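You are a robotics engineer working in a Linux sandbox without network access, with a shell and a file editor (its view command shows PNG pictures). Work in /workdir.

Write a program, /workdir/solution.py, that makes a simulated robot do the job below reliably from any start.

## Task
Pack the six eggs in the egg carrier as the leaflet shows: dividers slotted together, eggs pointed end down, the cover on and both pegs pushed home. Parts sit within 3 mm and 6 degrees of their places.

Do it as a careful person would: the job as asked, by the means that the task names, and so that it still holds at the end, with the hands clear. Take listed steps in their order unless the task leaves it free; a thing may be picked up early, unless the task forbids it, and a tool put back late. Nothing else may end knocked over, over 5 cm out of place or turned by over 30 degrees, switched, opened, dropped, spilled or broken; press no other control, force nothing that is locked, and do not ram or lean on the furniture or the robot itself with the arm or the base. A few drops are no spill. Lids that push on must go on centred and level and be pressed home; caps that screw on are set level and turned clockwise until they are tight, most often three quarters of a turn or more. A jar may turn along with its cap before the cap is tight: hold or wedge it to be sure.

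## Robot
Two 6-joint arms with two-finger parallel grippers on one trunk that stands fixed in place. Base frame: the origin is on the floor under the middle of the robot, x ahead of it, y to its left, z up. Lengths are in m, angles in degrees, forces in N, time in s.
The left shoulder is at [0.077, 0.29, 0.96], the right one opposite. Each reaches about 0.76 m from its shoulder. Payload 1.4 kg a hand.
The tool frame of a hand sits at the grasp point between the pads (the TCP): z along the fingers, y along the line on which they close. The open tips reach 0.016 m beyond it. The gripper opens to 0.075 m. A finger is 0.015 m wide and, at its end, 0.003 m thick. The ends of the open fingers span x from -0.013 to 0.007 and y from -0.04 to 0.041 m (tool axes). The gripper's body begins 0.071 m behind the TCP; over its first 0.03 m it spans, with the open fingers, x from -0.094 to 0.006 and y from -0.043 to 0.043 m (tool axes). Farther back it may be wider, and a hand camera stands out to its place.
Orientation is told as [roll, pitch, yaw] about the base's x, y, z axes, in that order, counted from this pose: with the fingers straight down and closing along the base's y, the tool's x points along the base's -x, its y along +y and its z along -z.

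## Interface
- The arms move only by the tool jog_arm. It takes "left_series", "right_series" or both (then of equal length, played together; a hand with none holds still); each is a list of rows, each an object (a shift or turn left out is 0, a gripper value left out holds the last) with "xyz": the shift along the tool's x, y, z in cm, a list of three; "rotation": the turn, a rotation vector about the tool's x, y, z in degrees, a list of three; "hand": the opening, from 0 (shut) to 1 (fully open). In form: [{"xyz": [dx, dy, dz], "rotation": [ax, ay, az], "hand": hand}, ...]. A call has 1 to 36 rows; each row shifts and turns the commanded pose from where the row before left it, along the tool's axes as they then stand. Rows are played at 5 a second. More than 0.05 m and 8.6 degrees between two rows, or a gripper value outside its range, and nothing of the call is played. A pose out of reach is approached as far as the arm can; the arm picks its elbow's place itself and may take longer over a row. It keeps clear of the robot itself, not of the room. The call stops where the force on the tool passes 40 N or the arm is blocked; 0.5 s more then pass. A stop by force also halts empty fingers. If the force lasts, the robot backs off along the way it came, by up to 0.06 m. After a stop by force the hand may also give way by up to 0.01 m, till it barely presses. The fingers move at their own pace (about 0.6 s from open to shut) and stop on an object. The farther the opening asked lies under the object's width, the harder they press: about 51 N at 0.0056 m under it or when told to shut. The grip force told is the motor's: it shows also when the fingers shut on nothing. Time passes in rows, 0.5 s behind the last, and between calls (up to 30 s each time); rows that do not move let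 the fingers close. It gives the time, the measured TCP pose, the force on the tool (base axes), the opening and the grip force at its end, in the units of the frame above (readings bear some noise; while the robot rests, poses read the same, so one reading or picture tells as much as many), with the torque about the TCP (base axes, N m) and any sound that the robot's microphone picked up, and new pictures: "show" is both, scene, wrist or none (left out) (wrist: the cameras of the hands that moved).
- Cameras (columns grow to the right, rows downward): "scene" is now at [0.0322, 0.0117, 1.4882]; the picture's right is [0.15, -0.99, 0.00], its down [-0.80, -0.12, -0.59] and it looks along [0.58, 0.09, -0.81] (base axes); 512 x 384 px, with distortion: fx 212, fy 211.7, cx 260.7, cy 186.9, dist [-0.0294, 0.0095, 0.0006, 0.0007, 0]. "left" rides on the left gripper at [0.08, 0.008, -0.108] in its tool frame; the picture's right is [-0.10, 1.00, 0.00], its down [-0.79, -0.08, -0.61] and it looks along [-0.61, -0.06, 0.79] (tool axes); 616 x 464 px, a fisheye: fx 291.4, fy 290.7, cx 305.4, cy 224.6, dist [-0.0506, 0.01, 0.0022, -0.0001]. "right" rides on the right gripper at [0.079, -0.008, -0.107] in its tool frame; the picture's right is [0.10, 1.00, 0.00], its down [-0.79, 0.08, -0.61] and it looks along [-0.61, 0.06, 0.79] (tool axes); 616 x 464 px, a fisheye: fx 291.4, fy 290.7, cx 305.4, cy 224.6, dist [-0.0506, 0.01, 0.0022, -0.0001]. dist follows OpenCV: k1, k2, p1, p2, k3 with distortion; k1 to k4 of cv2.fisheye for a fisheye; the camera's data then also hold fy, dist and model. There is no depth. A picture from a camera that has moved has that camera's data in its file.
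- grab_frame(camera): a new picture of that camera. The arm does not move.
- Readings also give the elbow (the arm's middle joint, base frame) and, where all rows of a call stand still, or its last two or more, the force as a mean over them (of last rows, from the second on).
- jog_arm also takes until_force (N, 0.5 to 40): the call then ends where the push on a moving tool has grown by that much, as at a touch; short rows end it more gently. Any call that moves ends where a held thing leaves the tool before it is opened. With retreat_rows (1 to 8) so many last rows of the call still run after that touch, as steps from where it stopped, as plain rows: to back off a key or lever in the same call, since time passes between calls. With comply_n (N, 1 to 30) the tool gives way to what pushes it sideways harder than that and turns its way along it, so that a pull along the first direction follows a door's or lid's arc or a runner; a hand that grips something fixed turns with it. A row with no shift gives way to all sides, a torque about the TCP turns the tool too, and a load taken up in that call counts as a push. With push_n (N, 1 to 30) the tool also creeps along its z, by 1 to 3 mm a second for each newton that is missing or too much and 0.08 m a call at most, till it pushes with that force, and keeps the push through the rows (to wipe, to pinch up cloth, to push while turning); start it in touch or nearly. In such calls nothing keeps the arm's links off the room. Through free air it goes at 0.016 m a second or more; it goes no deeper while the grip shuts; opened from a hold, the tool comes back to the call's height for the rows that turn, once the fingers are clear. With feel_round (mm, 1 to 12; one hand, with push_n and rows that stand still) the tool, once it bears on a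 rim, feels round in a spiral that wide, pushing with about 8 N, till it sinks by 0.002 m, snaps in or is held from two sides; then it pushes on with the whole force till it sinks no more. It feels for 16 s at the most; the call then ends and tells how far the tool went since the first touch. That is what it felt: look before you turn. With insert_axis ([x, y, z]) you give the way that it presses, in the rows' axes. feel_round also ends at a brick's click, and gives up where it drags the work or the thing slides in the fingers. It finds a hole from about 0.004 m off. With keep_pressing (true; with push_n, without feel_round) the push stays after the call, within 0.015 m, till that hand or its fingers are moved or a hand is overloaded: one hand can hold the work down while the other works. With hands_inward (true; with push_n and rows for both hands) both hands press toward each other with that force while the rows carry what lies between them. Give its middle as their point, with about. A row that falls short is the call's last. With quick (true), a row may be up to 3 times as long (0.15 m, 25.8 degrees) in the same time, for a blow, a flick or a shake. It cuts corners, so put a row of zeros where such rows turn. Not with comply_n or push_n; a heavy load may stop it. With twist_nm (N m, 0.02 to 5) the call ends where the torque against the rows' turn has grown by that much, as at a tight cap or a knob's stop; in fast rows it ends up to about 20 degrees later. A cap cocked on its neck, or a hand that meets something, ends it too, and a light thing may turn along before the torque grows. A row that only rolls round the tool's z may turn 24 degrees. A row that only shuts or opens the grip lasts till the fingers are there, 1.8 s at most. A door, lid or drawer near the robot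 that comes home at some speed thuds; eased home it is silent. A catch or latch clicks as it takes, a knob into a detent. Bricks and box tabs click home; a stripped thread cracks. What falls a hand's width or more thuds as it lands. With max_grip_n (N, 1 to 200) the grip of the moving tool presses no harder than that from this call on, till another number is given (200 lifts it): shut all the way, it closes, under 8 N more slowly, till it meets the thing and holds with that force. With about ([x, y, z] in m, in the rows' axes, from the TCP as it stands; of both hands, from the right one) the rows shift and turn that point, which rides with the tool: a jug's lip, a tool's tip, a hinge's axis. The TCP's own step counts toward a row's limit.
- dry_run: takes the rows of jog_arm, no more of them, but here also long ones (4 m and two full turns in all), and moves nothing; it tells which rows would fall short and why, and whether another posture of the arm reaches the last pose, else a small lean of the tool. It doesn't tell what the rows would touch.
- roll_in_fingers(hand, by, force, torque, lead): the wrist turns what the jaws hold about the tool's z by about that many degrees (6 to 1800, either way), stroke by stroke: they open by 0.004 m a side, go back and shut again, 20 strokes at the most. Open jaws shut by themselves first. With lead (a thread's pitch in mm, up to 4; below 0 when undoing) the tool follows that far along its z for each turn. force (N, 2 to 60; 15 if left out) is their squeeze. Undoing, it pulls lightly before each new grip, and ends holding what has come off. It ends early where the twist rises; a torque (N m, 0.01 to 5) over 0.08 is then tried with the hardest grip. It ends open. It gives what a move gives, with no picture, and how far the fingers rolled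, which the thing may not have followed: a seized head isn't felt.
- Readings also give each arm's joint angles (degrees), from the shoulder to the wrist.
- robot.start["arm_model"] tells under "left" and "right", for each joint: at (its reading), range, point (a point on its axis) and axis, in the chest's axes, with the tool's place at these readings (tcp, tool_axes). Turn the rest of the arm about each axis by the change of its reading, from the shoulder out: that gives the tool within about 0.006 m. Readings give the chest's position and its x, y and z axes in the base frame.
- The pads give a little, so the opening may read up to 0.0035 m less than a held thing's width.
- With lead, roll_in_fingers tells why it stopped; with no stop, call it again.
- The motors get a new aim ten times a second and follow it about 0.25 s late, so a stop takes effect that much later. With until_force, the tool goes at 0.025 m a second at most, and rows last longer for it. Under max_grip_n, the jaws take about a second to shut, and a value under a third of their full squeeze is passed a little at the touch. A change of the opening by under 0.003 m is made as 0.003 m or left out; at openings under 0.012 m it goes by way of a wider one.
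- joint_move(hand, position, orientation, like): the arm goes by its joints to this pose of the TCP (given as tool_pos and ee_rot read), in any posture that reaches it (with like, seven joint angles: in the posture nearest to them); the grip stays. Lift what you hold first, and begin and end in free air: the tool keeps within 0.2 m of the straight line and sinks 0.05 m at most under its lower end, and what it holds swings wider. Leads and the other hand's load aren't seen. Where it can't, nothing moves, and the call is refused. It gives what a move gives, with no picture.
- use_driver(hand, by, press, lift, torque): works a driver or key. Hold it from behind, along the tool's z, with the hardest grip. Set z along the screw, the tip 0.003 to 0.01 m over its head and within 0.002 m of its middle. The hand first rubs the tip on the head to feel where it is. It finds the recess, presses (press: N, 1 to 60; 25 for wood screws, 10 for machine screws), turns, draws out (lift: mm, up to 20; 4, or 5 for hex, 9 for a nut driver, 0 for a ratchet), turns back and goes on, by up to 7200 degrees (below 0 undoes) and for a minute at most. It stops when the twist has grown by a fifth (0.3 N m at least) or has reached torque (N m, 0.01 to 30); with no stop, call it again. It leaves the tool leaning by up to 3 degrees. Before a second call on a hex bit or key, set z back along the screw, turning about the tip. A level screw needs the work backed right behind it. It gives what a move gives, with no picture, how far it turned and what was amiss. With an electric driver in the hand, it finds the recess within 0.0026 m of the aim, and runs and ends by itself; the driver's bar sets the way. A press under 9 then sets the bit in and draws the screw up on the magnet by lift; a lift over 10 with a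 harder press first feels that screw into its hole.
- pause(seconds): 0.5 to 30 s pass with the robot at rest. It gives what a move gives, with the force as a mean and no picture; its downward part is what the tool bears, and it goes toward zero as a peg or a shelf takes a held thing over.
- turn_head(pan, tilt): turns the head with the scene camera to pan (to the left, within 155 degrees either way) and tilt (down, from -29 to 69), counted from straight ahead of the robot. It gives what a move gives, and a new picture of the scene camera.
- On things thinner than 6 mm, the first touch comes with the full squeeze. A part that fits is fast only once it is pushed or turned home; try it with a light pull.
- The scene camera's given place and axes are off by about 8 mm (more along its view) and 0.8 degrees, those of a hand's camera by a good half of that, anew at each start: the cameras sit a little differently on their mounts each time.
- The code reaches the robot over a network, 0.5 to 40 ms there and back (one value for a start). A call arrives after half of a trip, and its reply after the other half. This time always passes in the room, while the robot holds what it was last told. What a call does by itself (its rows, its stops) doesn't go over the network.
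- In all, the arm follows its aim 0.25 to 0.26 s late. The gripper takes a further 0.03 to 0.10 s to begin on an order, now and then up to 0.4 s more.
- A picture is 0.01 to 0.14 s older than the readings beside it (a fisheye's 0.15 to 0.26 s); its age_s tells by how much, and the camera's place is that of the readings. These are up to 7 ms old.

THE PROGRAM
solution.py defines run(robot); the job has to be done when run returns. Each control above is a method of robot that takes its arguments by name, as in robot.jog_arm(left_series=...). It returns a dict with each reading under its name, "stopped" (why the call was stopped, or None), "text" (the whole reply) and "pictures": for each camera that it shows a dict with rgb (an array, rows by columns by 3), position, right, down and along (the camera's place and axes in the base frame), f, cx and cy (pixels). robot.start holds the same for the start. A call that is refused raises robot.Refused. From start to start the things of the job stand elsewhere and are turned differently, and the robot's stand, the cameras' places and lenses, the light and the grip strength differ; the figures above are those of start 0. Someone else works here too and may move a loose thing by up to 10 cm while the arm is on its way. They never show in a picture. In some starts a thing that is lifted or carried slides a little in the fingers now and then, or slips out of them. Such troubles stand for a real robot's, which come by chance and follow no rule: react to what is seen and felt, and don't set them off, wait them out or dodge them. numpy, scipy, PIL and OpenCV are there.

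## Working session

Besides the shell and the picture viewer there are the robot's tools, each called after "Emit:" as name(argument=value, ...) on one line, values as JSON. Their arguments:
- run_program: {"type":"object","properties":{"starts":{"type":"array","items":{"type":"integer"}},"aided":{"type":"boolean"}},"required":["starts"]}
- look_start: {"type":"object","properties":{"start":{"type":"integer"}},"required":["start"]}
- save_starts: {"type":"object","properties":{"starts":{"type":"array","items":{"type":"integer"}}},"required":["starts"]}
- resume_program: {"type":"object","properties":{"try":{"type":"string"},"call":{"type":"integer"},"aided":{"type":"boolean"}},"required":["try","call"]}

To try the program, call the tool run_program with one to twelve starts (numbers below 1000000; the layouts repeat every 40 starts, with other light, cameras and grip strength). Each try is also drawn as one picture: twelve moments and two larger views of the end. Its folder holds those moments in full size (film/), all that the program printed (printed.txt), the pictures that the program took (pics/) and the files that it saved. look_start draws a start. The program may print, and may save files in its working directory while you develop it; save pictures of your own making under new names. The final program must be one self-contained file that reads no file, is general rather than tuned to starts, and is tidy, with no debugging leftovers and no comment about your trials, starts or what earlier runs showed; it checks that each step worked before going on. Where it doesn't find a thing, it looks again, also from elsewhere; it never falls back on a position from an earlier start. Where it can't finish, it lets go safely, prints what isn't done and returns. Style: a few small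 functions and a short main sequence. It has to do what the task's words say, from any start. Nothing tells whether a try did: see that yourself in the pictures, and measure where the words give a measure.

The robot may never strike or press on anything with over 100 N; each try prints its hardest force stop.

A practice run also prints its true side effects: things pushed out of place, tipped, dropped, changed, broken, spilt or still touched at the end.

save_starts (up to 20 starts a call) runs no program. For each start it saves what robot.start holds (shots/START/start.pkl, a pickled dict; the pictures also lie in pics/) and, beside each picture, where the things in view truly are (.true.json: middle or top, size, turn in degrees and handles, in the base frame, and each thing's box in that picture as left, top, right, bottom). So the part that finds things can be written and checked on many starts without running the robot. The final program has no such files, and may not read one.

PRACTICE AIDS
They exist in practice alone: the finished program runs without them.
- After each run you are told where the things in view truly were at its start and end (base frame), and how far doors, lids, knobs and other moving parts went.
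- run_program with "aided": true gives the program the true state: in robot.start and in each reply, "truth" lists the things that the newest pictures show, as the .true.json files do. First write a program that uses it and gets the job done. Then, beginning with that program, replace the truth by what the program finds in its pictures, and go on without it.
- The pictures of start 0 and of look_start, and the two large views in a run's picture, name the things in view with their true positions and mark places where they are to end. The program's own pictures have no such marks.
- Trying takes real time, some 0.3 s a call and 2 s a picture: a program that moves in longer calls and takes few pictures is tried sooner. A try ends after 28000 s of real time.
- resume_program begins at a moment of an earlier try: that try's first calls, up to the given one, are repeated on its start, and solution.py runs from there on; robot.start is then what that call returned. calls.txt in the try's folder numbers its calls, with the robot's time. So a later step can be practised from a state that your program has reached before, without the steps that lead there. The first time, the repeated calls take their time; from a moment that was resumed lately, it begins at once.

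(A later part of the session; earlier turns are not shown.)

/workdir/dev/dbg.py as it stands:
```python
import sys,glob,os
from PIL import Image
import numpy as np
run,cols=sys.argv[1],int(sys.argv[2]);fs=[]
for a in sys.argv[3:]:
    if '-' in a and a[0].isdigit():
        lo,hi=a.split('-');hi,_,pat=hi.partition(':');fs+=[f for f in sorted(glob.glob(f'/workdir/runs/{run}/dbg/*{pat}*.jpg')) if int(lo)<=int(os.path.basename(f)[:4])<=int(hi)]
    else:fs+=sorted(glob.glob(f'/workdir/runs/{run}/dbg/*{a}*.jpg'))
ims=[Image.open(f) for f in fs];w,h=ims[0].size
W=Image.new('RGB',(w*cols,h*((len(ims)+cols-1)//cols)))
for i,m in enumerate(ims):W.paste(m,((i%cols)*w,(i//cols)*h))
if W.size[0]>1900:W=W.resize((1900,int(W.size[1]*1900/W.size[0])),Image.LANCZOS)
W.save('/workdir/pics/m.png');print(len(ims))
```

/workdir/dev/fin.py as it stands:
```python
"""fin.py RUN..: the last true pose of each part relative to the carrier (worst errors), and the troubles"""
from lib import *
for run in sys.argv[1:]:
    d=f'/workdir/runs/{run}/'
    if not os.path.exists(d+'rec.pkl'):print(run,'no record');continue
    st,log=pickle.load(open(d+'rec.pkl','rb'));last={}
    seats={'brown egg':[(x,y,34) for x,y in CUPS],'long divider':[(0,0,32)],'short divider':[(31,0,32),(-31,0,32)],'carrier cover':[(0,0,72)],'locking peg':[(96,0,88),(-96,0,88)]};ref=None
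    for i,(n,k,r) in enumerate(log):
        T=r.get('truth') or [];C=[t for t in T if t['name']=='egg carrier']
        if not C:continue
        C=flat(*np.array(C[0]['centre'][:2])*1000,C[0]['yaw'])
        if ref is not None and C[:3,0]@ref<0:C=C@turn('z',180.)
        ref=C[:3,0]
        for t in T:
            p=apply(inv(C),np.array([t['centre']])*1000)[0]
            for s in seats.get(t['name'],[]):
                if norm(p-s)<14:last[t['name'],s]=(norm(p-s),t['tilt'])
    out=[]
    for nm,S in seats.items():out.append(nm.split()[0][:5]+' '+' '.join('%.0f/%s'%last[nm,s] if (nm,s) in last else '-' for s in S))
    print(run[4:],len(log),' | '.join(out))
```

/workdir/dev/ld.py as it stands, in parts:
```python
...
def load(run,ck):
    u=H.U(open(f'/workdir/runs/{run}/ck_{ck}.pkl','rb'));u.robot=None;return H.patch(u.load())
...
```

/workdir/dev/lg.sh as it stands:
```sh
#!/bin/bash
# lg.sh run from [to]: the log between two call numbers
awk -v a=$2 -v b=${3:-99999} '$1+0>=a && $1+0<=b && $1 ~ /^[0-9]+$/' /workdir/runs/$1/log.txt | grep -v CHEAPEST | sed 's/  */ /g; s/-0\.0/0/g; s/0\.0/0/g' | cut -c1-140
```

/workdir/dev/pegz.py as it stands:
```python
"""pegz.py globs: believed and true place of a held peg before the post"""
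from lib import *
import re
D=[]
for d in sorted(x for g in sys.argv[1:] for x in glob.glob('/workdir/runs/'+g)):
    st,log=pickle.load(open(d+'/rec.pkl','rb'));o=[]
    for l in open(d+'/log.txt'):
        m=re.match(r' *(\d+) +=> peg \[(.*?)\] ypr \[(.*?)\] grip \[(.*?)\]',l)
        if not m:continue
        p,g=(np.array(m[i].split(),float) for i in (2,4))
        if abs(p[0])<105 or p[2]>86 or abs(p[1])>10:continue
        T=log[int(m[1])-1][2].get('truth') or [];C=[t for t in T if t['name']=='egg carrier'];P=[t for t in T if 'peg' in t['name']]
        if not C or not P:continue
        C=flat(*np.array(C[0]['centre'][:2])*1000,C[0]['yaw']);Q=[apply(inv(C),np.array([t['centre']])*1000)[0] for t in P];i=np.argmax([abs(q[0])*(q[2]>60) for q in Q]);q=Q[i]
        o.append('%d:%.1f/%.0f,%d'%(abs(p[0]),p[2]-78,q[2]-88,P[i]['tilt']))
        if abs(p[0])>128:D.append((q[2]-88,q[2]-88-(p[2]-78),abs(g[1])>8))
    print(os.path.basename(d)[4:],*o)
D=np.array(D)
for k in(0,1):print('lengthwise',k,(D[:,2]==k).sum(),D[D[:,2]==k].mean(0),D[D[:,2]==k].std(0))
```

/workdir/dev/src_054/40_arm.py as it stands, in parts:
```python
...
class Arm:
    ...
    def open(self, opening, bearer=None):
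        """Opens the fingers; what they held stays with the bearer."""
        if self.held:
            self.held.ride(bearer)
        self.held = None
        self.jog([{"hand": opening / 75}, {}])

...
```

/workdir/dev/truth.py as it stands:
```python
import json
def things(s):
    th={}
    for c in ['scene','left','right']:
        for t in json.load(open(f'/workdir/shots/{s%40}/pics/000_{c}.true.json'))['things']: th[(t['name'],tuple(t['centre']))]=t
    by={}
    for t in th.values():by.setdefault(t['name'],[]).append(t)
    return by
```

Emit:
run_program(starts=[103,104,105,106,107,108,110,111,112,113,114,136], aided=true)

```text
start 103: the program ran to its end; ended at 1747 s after 1778 calls; force stops 0; side effects: none; picture: runs/056_start103/film.png
truly, at the start (base frame, m): egg carrier middle [0.466, 0.03, 0.791], turned 158.0 degrees; long divider middle [0.51, 0.34, 0.76], turned -90.0 degrees; short divider middle [0.56, 0.34, 0.76], turned -90.0 degrees; short divider middle [0.61, 0.34, 0.76], turned -90.0 degrees; brown egg middle [0.347, -0.175, 0.774], turned -90.0 degrees; brown egg middle [0.422, -0.175, 0.774], turned -90.0 degrees; brown egg middle [0.347, -0.25, 0.774], turned -90.0 degrees; brown egg middle [0.422, -0.25, 0.774], turned -90.0 degrees; brown egg middle [0.487, -0.439, 0.768], turned 16.0 degrees; brown egg middle [0.422, -0.325, 0.774], turned -90.0 degrees; carrier cover middle [0.373, 0.322, 0.768], turned 103.0 degrees; locking peg middle [0.537, -0.142, 0.75], turned 133.0 degrees; locking peg middle [0.511, -0.36, 0.75], turned -35.0 degrees
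truly, at the end (base frame, m): egg carrier middle [0.34, -0.001, 0.791], turned 91.0 degrees; carrier cover middle [0.339, -0.002, 0.812], turned 91.0 degrees; locking peg middle [0.338, 0.095, 0.828], turned 91.0 degrees; locking peg middle [0.341, -0.099, 0.828], turned -89.0 degrees
967 egg 6 of 6 / approach : the egg is not where it was
986 turn egg 77
1070 turn egg 49
1673 peg 2 of 2 / put : the peg does not go into its place
cpu 278

start 104: the program ran to its end; ended at 1590 s after 1645 calls; force stops 0; side effects: none; picture: runs/056_start104/film.png
truly, at the start (base frame, m): egg carrier middle [0.504, 0.083, 0.791], turned 13.0 degrees; long divider middle [0.56, 0.39, 0.76], turned -90.0 degrees; short divider middle [0.61, 0.39, 0.76], turned -90.0 degrees; short divider middle [0.66, 0.39, 0.76], turned -90.0 degrees; brown egg middle [0.397, -0.125, 0.774], turned -90.0 degrees; brown egg middle [0.472, -0.125, 0.774], turned -90.0 degrees; brown egg middle [0.397, -0.2, 0.774], turned -90.0 degrees; brown egg middle [0.472, -0.2, 0.774], turned -90.0 degrees; brown egg middle [0.397, -0.275, 0.774], turned -90.0 degrees; brown egg middle [0.472, -0.275, 0.774], turned -90.0 degrees; carrier cover middle [0.435, 0.419, 0.768], turned -78.0 degrees; locking peg middle [0.585, -0.11, 0.75], turned 39.0 degrees; locking peg middle [0.649, -0.244, 0.75], turned -101.0 degrees
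truly, at the end (base frame, m): egg carrier middle [0.341, 0.036, 0.791], turned 90.0 degrees; carrier cover middle [0.34, 0.037, 0.812], turned 90.0 degrees; locking peg middle [0.34, 0.132, 0.828], turned 90.0 degrees; locking peg middle [0.342, -0.06, 0.828], turned -90.0 degrees
550 egg 1 of 6 / inspect : the egg is not where it was
cpu 242

start 105: the program ran to its end; ended at 1163 s after 1092 calls; force stops 0; side effects: none; picture: runs/056_start105/film.png
truly, at the start (base frame, m): egg carrier middle [0.396, 0.04, 0.791], turned 5.0 degrees; long divider middle [0.46, 0.34, 0.76], turned -90.0 degrees; short divider middle [0.51, 0.34, 0.76], turned -90.0 degrees; short divider middle [0.56, 0.34, 0.76], turned -90.0 degrees; brown egg middle [0.297, -0.175, 0.774], turned -90.0 degrees; brown egg middle [0.427, -0.164, 0.768], turned 164.0 degrees; brown egg middle [0.297, -0.25, 0.774], turned -90.0 degrees; brown egg middle [0.372, -0.25, 0.774], turned -90.0 degrees; brown egg middle [0.297, -0.325, 0.774], turned -90.0 degrees; brown egg middle [0.372, -0.325, 0.774], turned -90.0 degrees; carrier cover middle [0.327, 0.312, 0.768], turned -102.0 degrees; locking peg middle [0.488, -0.225, 0.75], turned -7.0 degrees; locking peg middle [0.488, -0.409, 0.75], turned -18.0 degrees
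truly, at the end (base frame, m): egg carrier middle [0.338, -0.001, 0.791], turned -89.0 degrees; long divider middle [0.339, -0.001, 0.772], turned 91.0 degrees; short divider middle [0.339, -0.032, 0.772], turned -178.0 degrees; short divider middle [0.338, 0.03, 0.772], turned 1.0 degrees; brown egg middle [0.368, 0.062, 0.774], turned -54.0 degrees; brown egg middle [0.369, -0.064, 0.776], turned 138.0 degrees; brown egg middle [0.306, 0.06, 0.774], turned -134.0 degrees; brown egg middle [0.37, 0.0, 0.774], turned -111.0 degrees; brown egg middle [0.307, -0.002, 0.774], turned 38.0 degrees; brown egg middle [0.309, -0.064, 0.774], turned -66.0 degrees; carrier cover middle [0.327, 0.312, 0.768], turned -102.0 degrees; locking peg middle [0.488, -0.225, 0.75], turned -7.0 degrees; locking peg middle [0.488, -0.409, 0.75], turned -18.0 degrees
1028 leaning [6.4]
1077 standing the eggs upright / approach : the fingers do not get round the egg
1084 turn egg 6
1084 standing the eggs upright / turn_egg : the egg or its place is out of reach
1091 turn egg 6
1091 standing the eggs upright / turn_egg : the egg or its place is out of reach
1091 turn egg 6
1091 standing the eggs upright / turn_egg : the egg or its place is out of reach
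1091 turn egg 6
1091 standing the eggs upright / turn_egg : the egg or its place is out of reach
1091 turn egg 6
1091 standing the eggs upright / turn_egg : the egg or its place is out of reach
1091 turn egg 6
1091 standing the eggs upright / turn_egg : the egg or its place is out of reach
1091 turn egg 6
1091 standing the eggs upright / turn_egg : the egg or its place is out of reach
NOT DONE standing the eggs upright the egg or its place is out of reach
cpu 267

start 106: the program ran to its end; ended at 1445 s after 1488 calls; force stops 0; side effects: none; picture: runs/056_start106/film.png
truly, at the start (base frame, m): egg carrier middle [0.418, 0.182, 0.791], turned -86.0 degrees; long divider middle [0.46, 0.44, 0.76], turned -90.0 degrees; short divider middle [0.51, 0.44, 0.76], turned -90.0 degrees; short divider middle [0.56, 0.44, 0.76], turned -90.0 degrees; brown egg middle [0.298, -0.075, 0.774], turned -90.0 degrees; brown egg middle [0.373, -0.075, 0.774], turned -90.0 degrees; brown egg middle [0.298, -0.15, 0.774], turned -90.0 degrees; brown egg middle [0.373, -0.15, 0.774], turned -90.0 degrees; brown egg middle [0.297, -0.225, 0.774], turned -90.0 degrees; brown egg middle [0.372, -0.225, 0.774], turned -90.0 degrees; carrier cover middle [0.309, 0.505, 0.768], turned -86.0 degrees; locking peg middle [0.525, 0.023, 0.75], turned -143.0 degrees; locking peg middle [0.567, -0.223, 0.75], turned -112.0 degrees
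truly, at the end (base frame, m): egg carrier middle [0.335, 0.094, 0.791], turned -90.0 degrees; carrier cover middle [0.334, 0.095, 0.812], turned 90.0 degrees; locking peg middle [0.335, 0.19, 0.828], turned 90.0 degrees; locking peg middle [0.334, -0.002, 0.828], turned -90.0 degrees
cpu 208

start 107: the program ran to its end; ended at 2019 s after 2181 calls; force stops 0; side effects: none; picture: runs/056_start107/film.png
truly, at the start (base frame, m): egg carrier middle [0.309, 0.025, 0.791], turned -11.0 degrees; long divider middle [0.41, 0.34, 0.76], turned -90.0 degrees; short divider middle [0.46, 0.34, 0.76], turned -90.0 degrees; short divider middle [0.51, 0.34, 0.76], turned -90.0 degrees; brown egg middle [0.247, -0.175, 0.774], turned -90.0 degrees; brown egg middle [0.322, -0.175, 0.774], turned -90.0 degrees; brown egg middle [0.247, -0.25, 0.774], turned -90.0 degrees; brown egg middle [0.322, -0.25, 0.774], turned -90.0 degrees; brown egg middle [0.247, -0.325, 0.774], turned -90.0 degrees; brown egg middle [0.322, -0.325, 0.774], turned -90.0 degrees; carrier cover middle [0.288, 0.3, 0.768], turned 96.0 degrees; locking peg middle [0.437, -0.17, 0.75], turned 92.0 degrees; locking peg middle [0.42, -0.322, 0.75], turned 108.0 degrees; leaflet middle [0.617, -0.025, 0.873], turned -82.0 degrees
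truly, at the end (base frame, m): egg carrier middle [0.335, -0.002, 0.791], turned -89.0 degrees; carrier cover middle [0.335, 0.0, 0.812], turned -89.0 degrees; locking peg middle [0.332, 0.094, 0.828], turned 91.0 degrees; locking peg middle [0.338, -0.098, 0.828], turned -89.0 degrees
1223 the cover / put : the cover does not go into its place
1454 the cover / put : the cover does not go into its place
1718 the cover / put : the cover does not go into its place
cpu 281

start 108: the program ran to its end; ended at 1744 s after 1748 calls; force stops 0; side effects: none; picture: runs/056_start108/film.png
truly, at the start (base frame, m): egg carrier middle [0.424, 0.081, 0.791], turned -13.0 degrees; long divider middle [0.51, 0.34, 0.76], turned -90.0 degrees; short divider middle [0.56, 0.34, 0.76], turned -90.0 degrees; short divider middle [0.61, 0.34, 0.76], turned -90.0 degrees; brown egg middle [0.347, -0.175, 0.774], turned -90.0 degrees; brown egg middle [0.422, -0.175, 0.774], turned -90.0 degrees; brown egg middle [0.347, -0.25, 0.774], turned -90.0 degrees; brown egg middle [0.422, -0.25, 0.774], turned -90.0 degrees; brown egg middle [0.469, -0.473, 0.768], turned 59.0 degrees; brown egg middle [0.422, -0.325, 0.774], turned -90.0 degrees; carrier cover middle [0.385, 0.371, 0.768], turned -92.0 degrees; locking peg middle [0.459, -0.09, 0.75], turned -81.0 degrees; locking peg middle [0.494, -0.361, 0.75], turned 77.0 degrees
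truly, at the end (base frame, m): egg carrier middle [0.335, -0.004, 0.791], turned 90.0 degrees; carrier cover middle [0.335, -0.004, 0.812], turned 90.0 degrees; locking peg middle [0.335, 0.092, 0.828], turned 90.0 degrees; locking peg middle [0.335, -0.1, 0.828], turned -90.0 degrees
1505 peg 2 of 2 / put : the peg does not go into its place
cpu 223

start 110: the program ran to its end; ended at 1702 s after 1753 calls; force stops 0; side effects: none; picture: runs/056_start110/film.png
truly, at the start (base frame, m): egg carrier middle [0.481, 0.049, 0.791], turned 34.0 degrees; long divider middle [0.51, 0.39, 0.76], turned -90.0 degrees; short divider middle [0.56, 0.39, 0.76], turned -90.0 degrees; short divider middle [0.61, 0.39, 0.76], turned -90.0 degrees; brown egg middle [0.347, -0.125, 0.774], turned -90.0 degrees; brown egg middle [0.422, -0.125, 0.774], turned -90.0 degrees; brown egg middle [0.347, -0.2, 0.774], turned -90.0 degrees; brown egg middle [0.422, -0.2, 0.774], turned -90.0 degrees; brown egg middle [0.479, -0.424, 0.768], turned 118.0 degrees; brown egg middle [0.583, -0.365, 0.768], turned 35.0 degrees; carrier cover middle [0.368, 0.329, 0.768], turned -94.0 degrees; locking peg middle [0.625, -0.117, 0.75], turned 131.0 degrees; locking peg middle [0.509, -0.302, 0.75], turned 98.0 degrees
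truly, at the end (base frame, m): egg carrier middle [0.342, 0.036, 0.791], turned 90.0 degrees; carrier cover middle [0.342, 0.036, 0.812], turned 90.0 degrees; locking peg middle [0.342, 0.132, 0.828], turned 89.0 degrees; locking peg middle [0.341, -0.06, 0.828], turned -90.0 degrees
1307 the cover / approve : the cover does not sit right
cpu 228

start 111: the program ran to its end; ended at 1607 s after 1589 calls; force stops 0; side effects: none; picture: runs/056_start111/film.png
truly, at the start (base frame, m): egg carrier middle [0.468, 0.196, 0.791], turned -164.0 degrees; long divider middle [0.46, 0.44, 0.76], turned -90.0 degrees; short divider middle [0.51, 0.44, 0.76], turned -90.0 degrees; short divider middle [0.56, 0.44, 0.76], turned -90.0 degrees; brown egg middle [0.297, -0.075, 0.774], turned -90.0 degrees; brown egg middle [0.427, -0.039, 0.768], turned -6.0 degrees; brown egg middle [0.297, -0.15, 0.774], turned -90.0 degrees; brown egg middle [0.372, -0.15, 0.774], turned -90.0 degrees; brown egg middle [0.391, -0.345, 0.768], turned -111.0 degrees; brown egg middle [0.372, -0.225, 0.774], turned -90.0 degrees; carrier cover middle [0.345, 0.452, 0.768], turned -98.0 degrees; locking peg middle [0.582, -0.044, 0.75], turned -99.0 degrees; locking peg middle [0.546, -0.251, 0.75], turned 38.0 degrees
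truly, at the end (base frame, m): egg carrier middle [0.335, 0.119, 0.791], turned 91.0 degrees; carrier cover middle [0.335, 0.119, 0.812], turned 91.0 degrees; locking peg middle [0.332, 0.215, 0.828], turned 91.0 degrees; locking peg middle [0.337, 0.023, 0.828], turned -89.0 degrees
552 egg 1 of 6 / inspect : the egg is not where it was
cpu 271

start 112: the program ran to its end; ended at 1398 s after 1414 calls; force stops 0; side effects: none; picture: runs/056_start112/film.png
truly, at the start (base frame, m): egg carrier middle [0.404, 0.049, 0.791], turned -137.0 degrees; long divider middle [0.41, 0.34, 0.76], turned -90.0 degrees; short divider middle [0.46, 0.34, 0.76], turned -90.0 degrees; short divider middle [0.51, 0.34, 0.76], turned -90.0 degrees; brown egg middle [0.247, -0.175, 0.774], turned -90.0 degrees; brown egg middle [0.322, -0.175, 0.774], turned -90.0 degrees; brown egg middle [0.247, -0.25, 0.774], turned -90.0 degrees; brown egg middle [0.322, -0.25, 0.774], turned -90.0 degrees; brown egg middle [0.247, -0.325, 0.774], turned -90.0 degrees; brown egg middle [0.322, -0.325, 0.774], turned -90.0 degrees; carrier cover middle [0.26, 0.344, 0.768], turned -90.0 degrees; locking peg middle [0.512, -0.158, 0.75], turned 32.0 degrees; locking peg middle [0.447, -0.182, 0.75], turned -63.0 degrees; leaflet middle [0.697, -0.008, 0.873], turned -103.0 degrees
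truly, at the end (base frame, m): egg carrier middle [0.335, 0.0, 0.791], turned -90.0 degrees; carrier cover middle [0.335, 0.0, 0.812], turned 90.0 degrees; locking peg middle [0.335, 0.096, 0.828], turned 90.0 degrees; locking peg middle [0.333, -0.097, 0.828], turned -90.0 degrees
cpu 205

start 113: the program ran to its end; ended at 1481 s after 1490 calls; force stops 0; side effects: none; picture: runs/056_start113/film.png
truly, at the start (base frame, m): egg carrier middle [0.455, 0.169, 0.791], turned -38.0 degrees; long divider middle [0.46, 0.44, 0.76], turned -90.0 degrees; short divider middle [0.51, 0.44, 0.76], turned -90.0 degrees; short divider middle [0.56, 0.44, 0.76], turned -90.0 degrees; brown egg middle [0.298, -0.075, 0.774], turned -90.0 degrees; brown egg middle [0.373, -0.075, 0.774], turned -90.0 degrees; brown egg middle [0.298, -0.15, 0.774], turned -90.0 degrees; brown egg middle [0.373, -0.15, 0.774], turned -90.0 degrees; brown egg middle [0.318, -0.33, 0.768], turned -4.0 degrees; brown egg middle [0.429, -0.279, 0.768], turned 28.0 degrees; carrier cover middle [0.319, 0.481, 0.768], turned -85.0 degrees; locking peg middle [0.505, -0.06, 0.75], turned 147.0 degrees; locking peg middle [0.506, -0.134, 0.75], turned -60.0 degrees
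truly, at the end (base frame, m): egg carrier middle [0.336, 0.088, 0.791], turned -90.0 degrees; carrier cover middle [0.336, 0.088, 0.812], turned 90.0 degrees; locking peg middle [0.336, 0.184, 0.828], turned 90.0 degrees; locking peg middle [0.336, -0.008, 0.828], turned -90.0 degrees
937 egg 5 of 6 / inspect : the egg is not where it was
cpu 221

start 114: the program ran to its end; ended at 1511 s after 1501 calls; force stops 0; side effects: none; picture: runs/056_start114/film.png
truly, at the start (base frame, m): egg carrier middle [0.446, -0.043, 0.791], turned -118.0 degrees; long divider middle [0.51, 0.29, 0.76], turned -90.0 degrees; short divider middle [0.56, 0.29, 0.76], turned -90.0 degrees; short divider middle [0.61, 0.29, 0.76], turned -90.0 degrees; brown egg middle [0.348, -0.225, 0.774], turned -90.0 degrees; brown egg middle [0.423, -0.225, 0.774], turned -90.0 degrees; brown egg middle [0.348, -0.3, 0.774], turned -90.0 degrees; brown egg middle [0.423, -0.3, 0.774], turned -90.0 degrees; brown egg middle [0.456, -0.451, 0.768], turned 71.0 degrees; brown egg middle [0.474, -0.376, 0.768], turned -178.0 degrees; carrier cover middle [0.374, 0.283, 0.768], turned -82.0 degrees; locking peg middle [0.603, -0.249, 0.75], turned -160.0 degrees; locking peg middle [0.557, -0.398, 0.75], turned -34.0 degrees
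truly, at the end (base frame, m): egg carrier middle [0.335, 0.001, 0.791], turned -90.0 degrees; carrier cover middle [0.334, 0.002, 0.812], turned -90.0 degrees; locking peg middle [0.335, 0.097, 0.828], turned 90.0 degrees; locking peg middle [0.334, -0.095, 0.828], turned -90.0 degrees
cpu 281

start 136: the program ran to its end; ended at 1501 s after 1522 calls; force stops 0; side effects: none; picture: runs/056_start136/film.png
truly, at the start (base frame, m): egg carrier middle [0.485, 0.181, 0.791], turned 35.0 degrees; long divider middle [0.46, 0.49, 0.76], turned -90.0 degrees; short divider middle [0.51, 0.49, 0.76], turned -90.0 degrees; short divider middle [0.56, 0.49, 0.76], turned -90.0 degrees; brown egg middle [0.298, -0.025, 0.774], turned -90.0 degrees; brown egg middle [0.373, -0.025, 0.774], turned -90.0 degrees; brown egg middle [0.298, -0.1, 0.774], turned -90.0 degrees; brown egg middle [0.373, -0.1, 0.774], turned -90.0 degrees; brown egg middle [0.297, -0.175, 0.774], turned -90.0 degrees; brown egg middle [0.372, -0.175, 0.774], turned -90.0 degrees; carrier cover middle [0.328, 0.497, 0.768], turned 100.0 degrees; locking peg middle [0.472, -0.008, 0.75], turned -97.0 degrees; locking peg middle [0.546, -0.077, 0.75], turned -72.0 degrees; leaflet middle [0.759, 0.192, 0.873], turned -87.0 degrees
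truly, at the end (base frame, m): egg carrier middle [0.34, 0.144, 0.791], turned 90.0 degrees; brown egg middle [0.31, 0.081, 0.774], turned 170.0 degrees; carrier cover middle [0.34, 0.145, 0.812], turned -89.0 degrees; locking peg middle [0.341, 0.047, 0.828], turned -90.0 degrees; locking peg middle [0.339, 0.24, 0.828], turned 90.0 degrees
cpu 220
```

```bash
cd /workdir; python3 dev/fin.py $(cd runs; ls -d 056_*); python3 dev/pegz.py '056_*'; dev/lg.sh 056_start105 1018 1092 | cut -c1-130 | head -50
```

```text
start103 1778 brown 1/0 0/1 1/1 0/2 1/0 0/0 | long 0/0 | short 1/0 1/0 | carri 1/0 | locki 0/0 2/0
start104 1645 brown 1/0 0/2 1/1 0/1 1/0 0/2 | long 0/0 | short 0/0 0/0 | carri 1/0 | locki 1/0 1/0
start105 1092 brown 0/0 0/1 0/1 1/1 1/2 3/93 | long 1/0 | short 0/1 1/2 | carri - | locki - -
start106 1488 brown 0/1 1/0 0/1 1/0 1/0 1/0 | long 1/0 | short 1/0 0/0 | carri 1/0 | locki 1/0 0/0
start107 2181 brown 1/1 0/1 1/0 0/2 1/2 1/0 | long 0/0 | short 0/0 0/0 | carri 2/0 | locki 1/0 1/0
start108 1748 brown 0/1 0/1 0/1 0/0 0/1 0/0 | long 0/0 | short 0/0 0/0 | carri 0/0 | locki 0/0 0/0
start110 1753 brown 0/1 0/1 0/1 0/0 1/2 1/0 | long 0/0 | short 1/0 1/0 | carri 0/0 | locki 0/0 1/0
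start111 1589 brown 1/0 0/1 1/0 0/1 1/0 1/1 | long 1/0 | short 1/0 1/0 | carri 0/0 | locki 1/0 0/0
start112 1414 brown 0/0 0/1 0/0 0/3 1/2 1/0 | long 0/0 | short 1/0 1/0 | carri 0/0 | locki 2/0 0/0
start113 1490 brown 0/1 1/1 0/2 0/2 0/2 0/1 | long 0/0 | short 0/0 0/0 | carri 0/0 | locki 0/0 0/0
start114 1501 brown 0/1 0/0 0/1 0/3 0/0 0/0 | long 1/0 | short 1/0 1/0 | carri 1/0 | locki 1/0 0/0
start136 1522 brown 0/0 1/2 0/0 1/0 0/1 0/1 | long 0/0 | short 0/0 1/0 | carri 1/0 | locki 1/0 1/0
start103 133:1.5/2,1 121:-0.3/0,1 110:1.0/1,1 134:0.8/1,1 126:-0.2/0,1 134:0.4/1,1 128:1.9/2,2 134:1.5/2,1 128:2.2/2,2 133:-0.2/0,1 128:1.3/2,2 135:2.4/3,1 128:1.6/2,2 133:0.9/1,1 121:2.0/2,1 110:1.5/1,1
start104 133:-0.9/0,0 120:0.7/2,0 109:0.4/1,0 133:-0.5/0,1 121:0.3/1,0 110:0.5/1,0
start105
start106 132:0.3/0,1 121:0.4/1,1 110:1.4/2,0 132:0.0/1,0 121:0.4/1,0 111:0.5/1,0
start107 133:1.1/3,1 121:-0.8/1,1 113:0.1/2,1 134:0.6/1,0 123:-2.3/0,1 107:0.8/2,0 133:-1.2/1,1 122:2.0/2,0 109:0.4/0,0
start108 133:1.4/2,1 121:-0.3/0,1 112:1.1/2,1 134:-0.2/4,7 131:0.2/5,5 136:4.4/8,6 133:1.2/4,7 131:0.7/3,5 135:1.4/2,7 129:1.8/3,5 136:0.3/0,1 122:0.9/1,1 111:1.3/1,1
start110 132:0.3/1,1 120:0.5/1,0 112:0.3/1,1 134:0.0/0,0 120:-0.1/0,0 111:0.0/0,0
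start111 132:1.0/2,1 122:0.8/2,1 111:0.6/1,1 134:0.4/1,1 121:0.6/1,1 110:0.6/2,1
start112 132:0.0/0,1 119:1.0/1,1 110:1.3/2,1 133:0.0/0,1 121:1.5/2,1 108:0.8/1,0
start113 134:1.0/1,0 120:1.0/1,0 111:1.3/1,0 133:0.6/1,0 120:0.9/2,1 111:0.7/1,0
start114 133:1.3/1,0 121:0.9/1,0 115:0.5/0,1 134:0.8/0,0 120:0.8/0,1 112:0.7/0,0
start136 134:0.6/1,0 121:0.9/1,0 111:0.0/0,0 133:0.1/1,1 121:0.3/1,1 111:1.3/2,1
lengthwise 0 13 [2.85 1.79 0.  ] [2.03 1.59 0.  ]
lengthwise 1 26 [1.04 0.37 1.  ] [0.85 0.52 0.  ]
1019 slide r 7 calls way [0 0 45.0] err [0.6 0 -0.1 -0.1 0.1 0] lead [-0.1 1.9 3.8]
1019 APPROVE egg
1021 see r carrier 0.90 moved [-0.1 0.1 0.8 0.2 0.3 0.2]
1021 see r egg 0.79 moved [0 -0.1 -1.2 0 -0.1 0]
1021 => egg [62.9 -30 6.3] ypr [112.3 0.1 -0.3] F [-0.2 0.6 0.1]
1021 CHECKPOINT 11
1021 ##### standing the eggs upright
1022 travel r [311.9 20.1 885.7] q [60. 38. 76. 67. -5. 63.]
1024 see r carrier 0.77 moved [-0.9 0.2 0.3 0.1 0.2 0.1]
1025 travel r [260 -320 990] q [ -5. -16. 115. 69. 1. 7.]
1026 travel l [311.2 -28.6 882.8] q [-58. 44. 67. 76. 5. -62.]
1028 see l carrier 0.77 moved [-0.4 -0.2 0.7 -0.2 -0.1 -0.1]
1028 LEANING [np.float64(6.4)]
1028 APPROACH egg
1029 travel l [375.7 -53.4 847.0] q [-48. 54. 56. 73. -12. -83.]
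1031 see l egg 0.82 moved [-5.4 -11.3 -10.8 -0.4 -0.1 1.0]
1040 slide l 9 calls way [-4.3 -14.5 -41.4] err [0.3 -0.6 0.4 -0.1 0 -0.1] lead [-0.5 -1.1 -4.2]
1042 see l egg 0.77 moved [-1.6 -1.3 0.9 0 0 0]
1053 slide l 11 calls way [-3.4 -2.6 -21.4] err [0.5 0.8 12.6 0.5 0 -0.3] lead [-4.5 -9.0 -12.0]
1055 see l egg 0.70 moved [0.2 0.6 0.8 0 0 0]
1064 slide l 9 calls way [-0.2 -0.2 -11.8] err [0.2 -0.1 11.8 0 0.1 -0.1] lead [-4.2 -9.0 -12.0]
1066 see l egg 0.71 moved [1.2 1.4 1.5 0 0 0]
1075 slide l 9 calls way [0.6 1.2 -11.0] err [-0.2 -0.9 10.8 -0.1 0 0] lead [-2.3 -3.7 -12.0]
1077 see l egg 0.80 moved [-0.1 -0.3 -0.2 0 0 0]
1077 FAILED in approach : the fingers do not get round the egg
1077 RECOVER
1084 slide l 6 calls way [2.6 3.4 39.5] err [0.4 -0.6 1.1 -0.2 -0.2 -0.3] lead [2.8 -1.0 5.2]
1084 TURN_EGG 6
1084 FAILED in turn_egg : the egg or its place is out of reach
1084 RECOVER
1091 slide l 6 calls way [2.5 3.4 39.5] err [1.7 -0.6 2.9 -0.3 -0.3 0.1] lead [2.0 -0.2 3.0]
1091 TURN_EGG 6
1091 FAILED in turn_egg : the egg or its place is out of reach
1091 RECOVER
1091 TURN_EGG 6
1091 FAILED in turn_egg : the egg or its place is out of reach
1091 RECOVER
1091 TURN_EGG 6
1091 FAILED in turn_egg : the egg or its place is out of reach
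1091 RECOVER
1091 TURN_EGG 6
1091 FAILED in turn_egg : the egg or its place is out of reach
1091 RECOVER
1091 TURN_EGG 6
1091 FAILED in turn_egg : the egg or its place is out of reach
1091 RECOVER
1091 TURN_EGG 6
1091 FAILED in turn_egg : the egg or its place is out of reach
1091 ##### finish
1092 travel l [260 420 990] q [ 27. -5. 107. 74. -4. -27.]
```

```bash
cd /workdir; python3 - <<'E'
import sys;sys.path.insert(0,'/workdir/dev')
from lib import *
st,log=pickle.load(open('runs/056_start105/rec.pkl','rb'));prev=None
for i,(n,k,r) in enumerate(log):
    T=[t for t in (r.get('truth') or []) if 'brown' in t['name'] and norm(np.array(t['centre'][:2])-(.369,-.064))<.03]
    if T:
        s=(T[0]['centre'],T[0]['tilt'],T[0]['yaw'])
        if s!=prev:print(i+1,s,'w',r.get('left_width'),r.get('right_width'))
        prev=s
E
grep -n "#####" runs/056_start105/log.txt | head -20; python3 dev/dbg.py 056_start105 4 1020-1080
```

```text
788 ([0.393, -0.069, 0.83], 87, 145.0) w 0.0137 0.0426
789 ([0.383, -0.07, 0.83], 86, 149.0) w 0.0137 0.0426
790 ([0.369, -0.063, 0.817], 86, 154.0) w 0.0137 0.0426
791 ([0.367, -0.064, 0.824], 86, 153.0) w 0.0137 0.0426
794 ([0.369, -0.063, 0.825], 86, 155.0) w 0.0137 0.0426
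795 ([0.368, -0.063, 0.82], 86, 154.0) w 0.0137 0.0426
796 ([0.367, -0.063, 0.815], 86, 155.0) w 0.0137 0.0426
797 ([0.367, -0.063, 0.814], 86, 155.0) w 0.0137 0.0426
802 ([0.368, -0.063, 0.813], 86, 155.0) w 0.0137 0.0426
803 ([0.367, -0.064, 0.806], 86, 155.0) w 0.0137 0.0426
804 ([0.367, -0.065, 0.803], 86, 154.0) w 0.0137 0.0426
805 ([0.368, -0.065, 0.8], 86, 154.0) w 0.0137 0.0426
806 ([0.368, -0.066, 0.796], 86, 154.0) w 0.0137 0.0426
807 ([0.368, -0.065, 0.792], 86, 154.0) w 0.0137 0.0426
808 ([0.369, -0.067, 0.792], 86, 154.0) w 0.0137 0.0426
812 ([0.368, -0.067, 0.792], 86, 154.0) w 0.0137 0.0426
813 ([0.369, -0.068, 0.792], 86, 153.0) w 0.0137 0.0426
816 ([0.37, -0.067, 0.79], 86, 153.0) w 0.0137 0.0426
817 ([0.369, -0.067, 0.785], 86, 154.0) w 0.0137 0.0426
818 ([0.369, -0.067, 0.78], 86, 154.0) w 0.0137 0.0426
819 ([0.368, -0.067, 0.779], 86, 154.0) w 0.0137 0.0426
821 ([0.368, -0.066, 0.78], 86, 154.0) w 0.0137 0.0426
822 ([0.369, -0.065, 0.78], 86, 154.0) w 0.0137 0.0426
823 ([0.368, -0.065, 0.78], 86, 155.0) w 0.0137 0.0426
827 ([0.368, -0.065, 0.779], 86, 154.0) w 0.0137 0.0426
828 ([0.369, -0.064, 0.776], 94, 137.0) w 0.0137 0.0506
917 ([0.369, -0.064, 0.776], 94, 138.0) w 0.0137 0.0416
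1048 ([0.369, -0.064, 0.776], 93, 138.0) w 0.0499 0.075
1:   0  ##### finding the parts
19:  40  ##### bringing the carrier near
43:  94  ##### divider 1 of 3
78: 205  ##### divider 2 of 3
119: 316  ##### divider 3 of 3
158: 412  ##### egg 1 of 6
189: 517  ##### egg 2 of 6
219: 620  ##### egg 3 of 6
249: 717  ##### egg 4 of 6
282: 837  ##### egg 5 of 6
312: 934  ##### egg 6 of 6
342:1021  ##### standing the eggs upright
384:1091  ##### finish
9
```

View /workdir/pics/m.png

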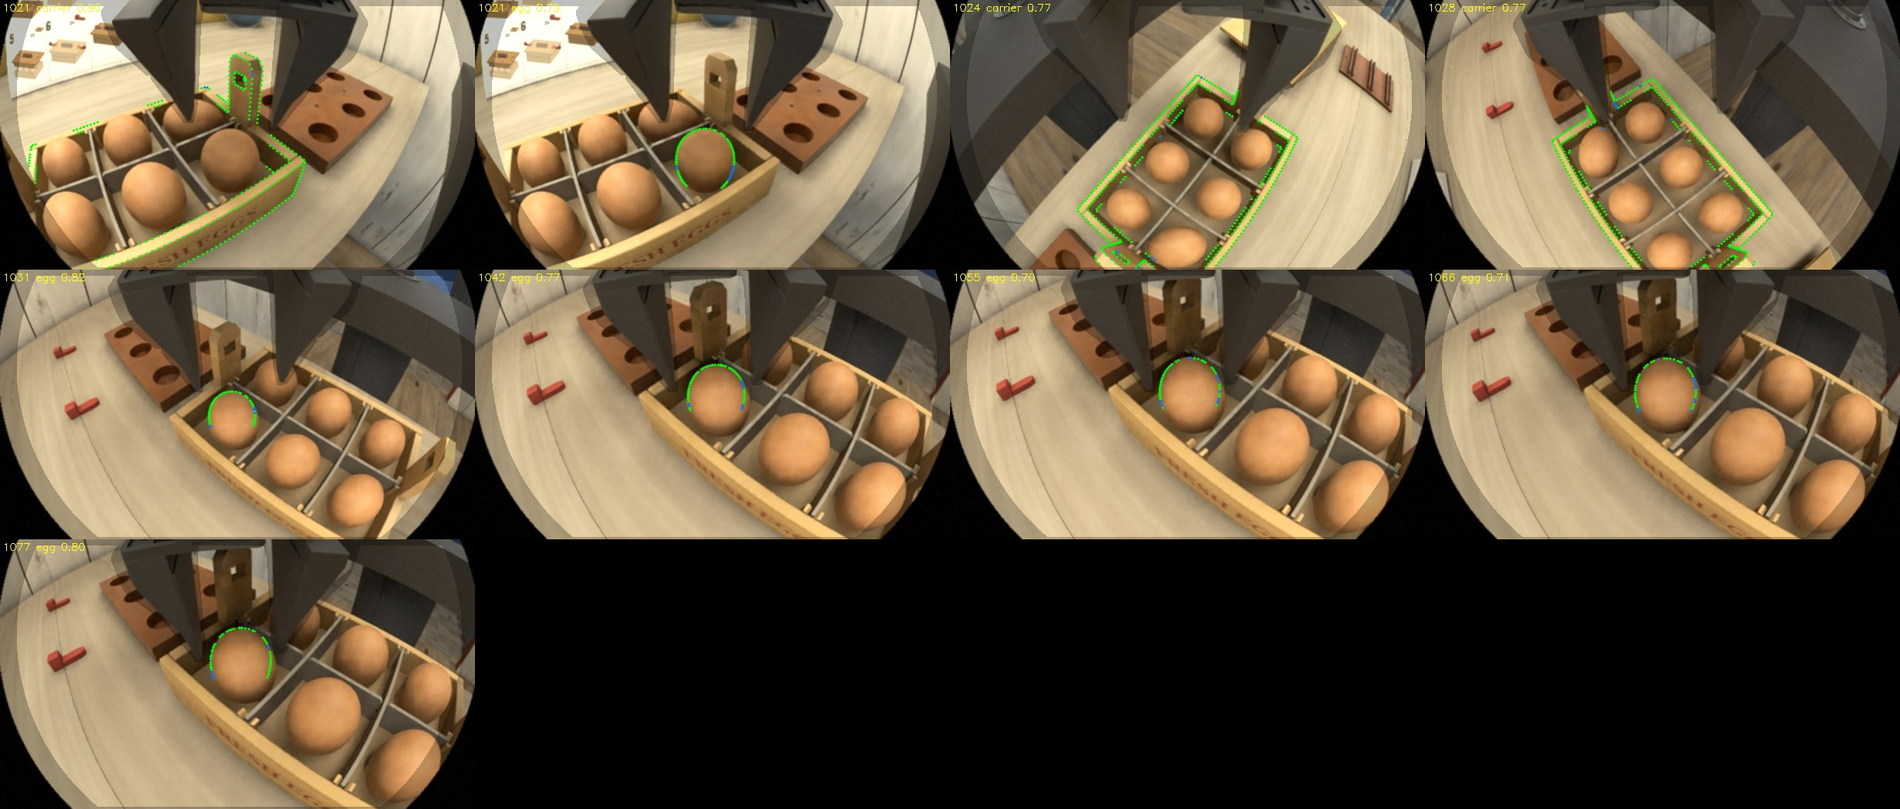

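```bash
cd /workdir; ls; ls dev; wc -l src/*.py; dev/lg.sh 056_start105 700 860
```

```text
dev
pics
runs
shots
solution.py
src
start0
tab.py
__pycache__
a1.py
a2.py
a3.py
a4.py
a5.py
an1.py
an2.py
an3.py
an4.py
an5.py
an6.py
an7.py
an8.py
an9.py
b1.py
ba.py
ba2.py
ba3.py
ba4.py
ba5.py
ba6.py
c1.py
c2.py
c3.py
c4.py
c5.py
car22.pkl
col.py
col_hyst.py
col_survey.py
cols.pkl
cv.py
dbg.py
deck.py
dv.py
e1.py
eg.py
ev.py
ex.py
fin.py
g1.py
g2.py
g3.py
g4.py
h1.py
harness.py
held.py
j1.py
job.py
job_div.py
job_fall.py
job_full.py
job_grip.py
job_main.py
job_rake.py
job_reach.py
k1.py
k2.py
kin.py
lapse.py
last.py
ld.py
lg.sh
lib.py
meas1.py
meas2.py
meas3.py
meas4.py
meas5.py
meas6.py
mk.sh
mont.py
o27.pkl
oor.py
p1.py
p2.py
pegz.py
pg.py
pg2.py
picrun.py
plot.py
queue.json
r1.py
r2.py
rd.py
rec.py
rect.py
rel.py
s1.py
s2.py
s3.py
s4.py
shadow.py
slides.py
slips.py
solution_054.py
src_033
src_042
src_046
src_050
src_051
src_054
sub.py
sysid.py
sysid2.py
t1.py
t2.py
t3.py
t4.py
t5.py
t6.py
t7.py
t8.py
t9.py
tr.py
truth.py
unused.py
vis.py
w1.py
  140 src/10_geometry.py
  225 src/20_shapes.py
  315 src/30_vision.py
  129 src/40_arm.py
  160 src/50_cell.py
  188 src/60_survey.py
  268 src/70_handling.py
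  369 src/80_steps.py
   77 src/90_main.py
 1871 total
 700 see r carrier 0.83 moved [0.6 -0.6 0.2 0 0.1 0.1]
 700 => egg [-0.6 30.6 17.1] ypr [67.5 -0.1 0] grip [10.6 0.1 40.1] F [0.5 0.9 -0.5]
 704 slide r 4 calls way [0.4 -0.5 -11.1] err [0.6 -0.1 0.1 0 0.1 -0.1] lead [1.5 0.5 -0.3]
 706 see r carrier 0.83 moved [-0.1 -0.6 -0.3 0.1 0.1 0]
 706 => egg [-0.6 31.5 6.4] ypr [67.4 -0.1 0] grip [10.6 0.1 40.1] F [-0.7 0.2 0.9]
 715 slide r 7 calls way [0 0 45.0] err [0.3 -0.4 -0.5 0 -0.1 0] lead [0.8 0.8 4.1]
 715 APPROVE egg
 717 see r carrier 0.91 moved [-0.4 1.0 0.1 -0.3 0 0]
 717 see r egg 0.81 moved [-0.3 -0.9 0.4 0 -0.1 0]
 717 => egg [0.7 31.2 6.7] ypr [67.4 -0.1 -0.1] F [1.3 0.6 -0.5]
 717 CHECKPOINT 8
 717 ##### egg 4 of 6
 717 APPROACH egg
 718 travel r [414.9 -164.5 828.6] q [ 23. 21. 114. 22. -9. -22.]
 720 see r egg 0.81 moved [89.6 12.1 -15.7 -0.6 -0.5 -0.7]
 740 slide r 20 calls way [89.2 10.4 -41.9] err [0.6 0 -0.4 -0.1 0 0] lead [0.4 -0.9 -1.3]
 742 see r egg 0.76 moved [-3.3 0.4 1.0 -0.2 0 0]
 750 slide r 8 calls way [0.3 0.2 -19.9] err [0.4 0.2 -0.4 -0.1 -0.1 0] lead [-0.1 0.3 0.1]
 752 see r egg 0.68 moved [1.9 1.5 -1.3 -0.1 -0.1 0]
 759 slide r 7 calls way [1.4 1.3 -1.0] err [0.6 0.7 -0.2 0.1 0 -0.1] lead [-1.6 0.2 -1.2]
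 761 see r egg 0.62 moved [-0.4 0.8 -0.2 -0.1 -0.1 0]
 768 slide r 7 calls way [0.2 1.0 2.1] err [-1.2 0.5 -0.5 0.1 0.1 -0.3] lead [1.4 0.8 4.2]
 770 see r egg 0.60 moved [-0.1 -0.5 0.3 -0.1 0 0]
 772 shut r 42.6
 775 slide r 3 calls way [0 0 18.0] err [-0.5 -0.7 -0.2 -0.3 0.3 0.1] lead [3.2 1.5 6.9]
 775 PUT
 791 carry r 16 calls err [-2.1 -0.4 -2.3 -0.1 0.1 0.2] lo [-2.4 -1.7 -2.3] hi [1.9 0.8 1.7]
 793 see r carrier 0.86 moved [-0.2 -0.5 0.2 0.1 0 0.3]
 793 see r egg 0.82 moved [1.1 1.5 -1.4 0 0 0]
 793 => egg [60.5 30 49.9] ypr [134.9 0.2 -0.1] grip [8.8 0.2 41.4] F [-1.0 -0.3 -1.6]
 799 slide r 6 calls way [0.9 -1.6 -10.9] err [-0.2 0.4 0 0.1 -0.1 0.2] lead [0.8 0.8 1.0]
 801 see r carrier 0.85 moved [1.4 -1.6 -0.3 0 -0.1 -0.3]
 801 => egg [59.6 29.7 39.2] ypr [135.5 -0.1 0] grip [8.8 0.3 41.4] F [-0.1 1.2 -0.9]
 813 slide r 12 calls way [1.2 -2.2 -21.3] err [-0.2 -0.8 -0.7 -0.3 -0.1 -0.2] lead [0.1 1.0 1.7]
 815 see r carrier 0.85 moved [-1.4 1.3 -0.1 0.1 0 0.2]
 815 => egg [64.5 32.0 17.5] ypr [134.5 0.2 -0.4] grip [8.8 0.3 41.4] F [0.1 0.3 -1.0]
 824 slide r 9 calls way [-0.9 2.2 -11.5] err [0.4 0.5 -0.4 0 0 0.2] lead [-0.2 1.1 2.1]
 826 see r carrier 0.84 moved [0.4 -0.3 0.1 0 0 -0.1]
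 826 => egg [61.1 31.0 5.3] ypr [135.3 0 0] grip [8.8 0.3 41.4] F [1.0 0.4 0]
 835 slide r 7 calls way [0 0 45.0] err [0 -0.3 -0.3 0 0 0] lead [1.4 0.3 4.3]
 835 APPROVE egg
 837 see r carrier 0.88 moved [0.1 -0.5 -0.3 -0.2 0.1 0]
 837 => egg [61.8 30.4 4.3] ypr [135.3 0.2 0.1] F [-0.5 -2.0 -1.6]
 837 CHECKPOINT 9
 837 ##### egg 5 of 6
 837 APPROACH egg
 838 travel r [295.2 -314.7 832.3] q [ 2. -1. 139. 37. -22. -82.]
 840 see r egg 0.86 moved [-1.4 -0.5 1.4 -0.5 0.7 0.5]
 846 slide r 6 calls way [-1.5 -6.0 -26.5] err [0.8 0.5 0.2 0 0.1 0] lead [-1.3 0.3 -0.4]
 848 see r egg 0.82 moved [-0.1 0 0 0 0 0]
 854 slide r 6 calls way [-0.4 -4.6 -21.4] err [-0.2 -0.5 -0.3 -0.1 0 -0.2] lead [-1.8 -0.1 -0.1]
 856 see r egg 0.83 moved [-0.1 0.1 0.2 0 0 0]
 858 shut r 41.6
```

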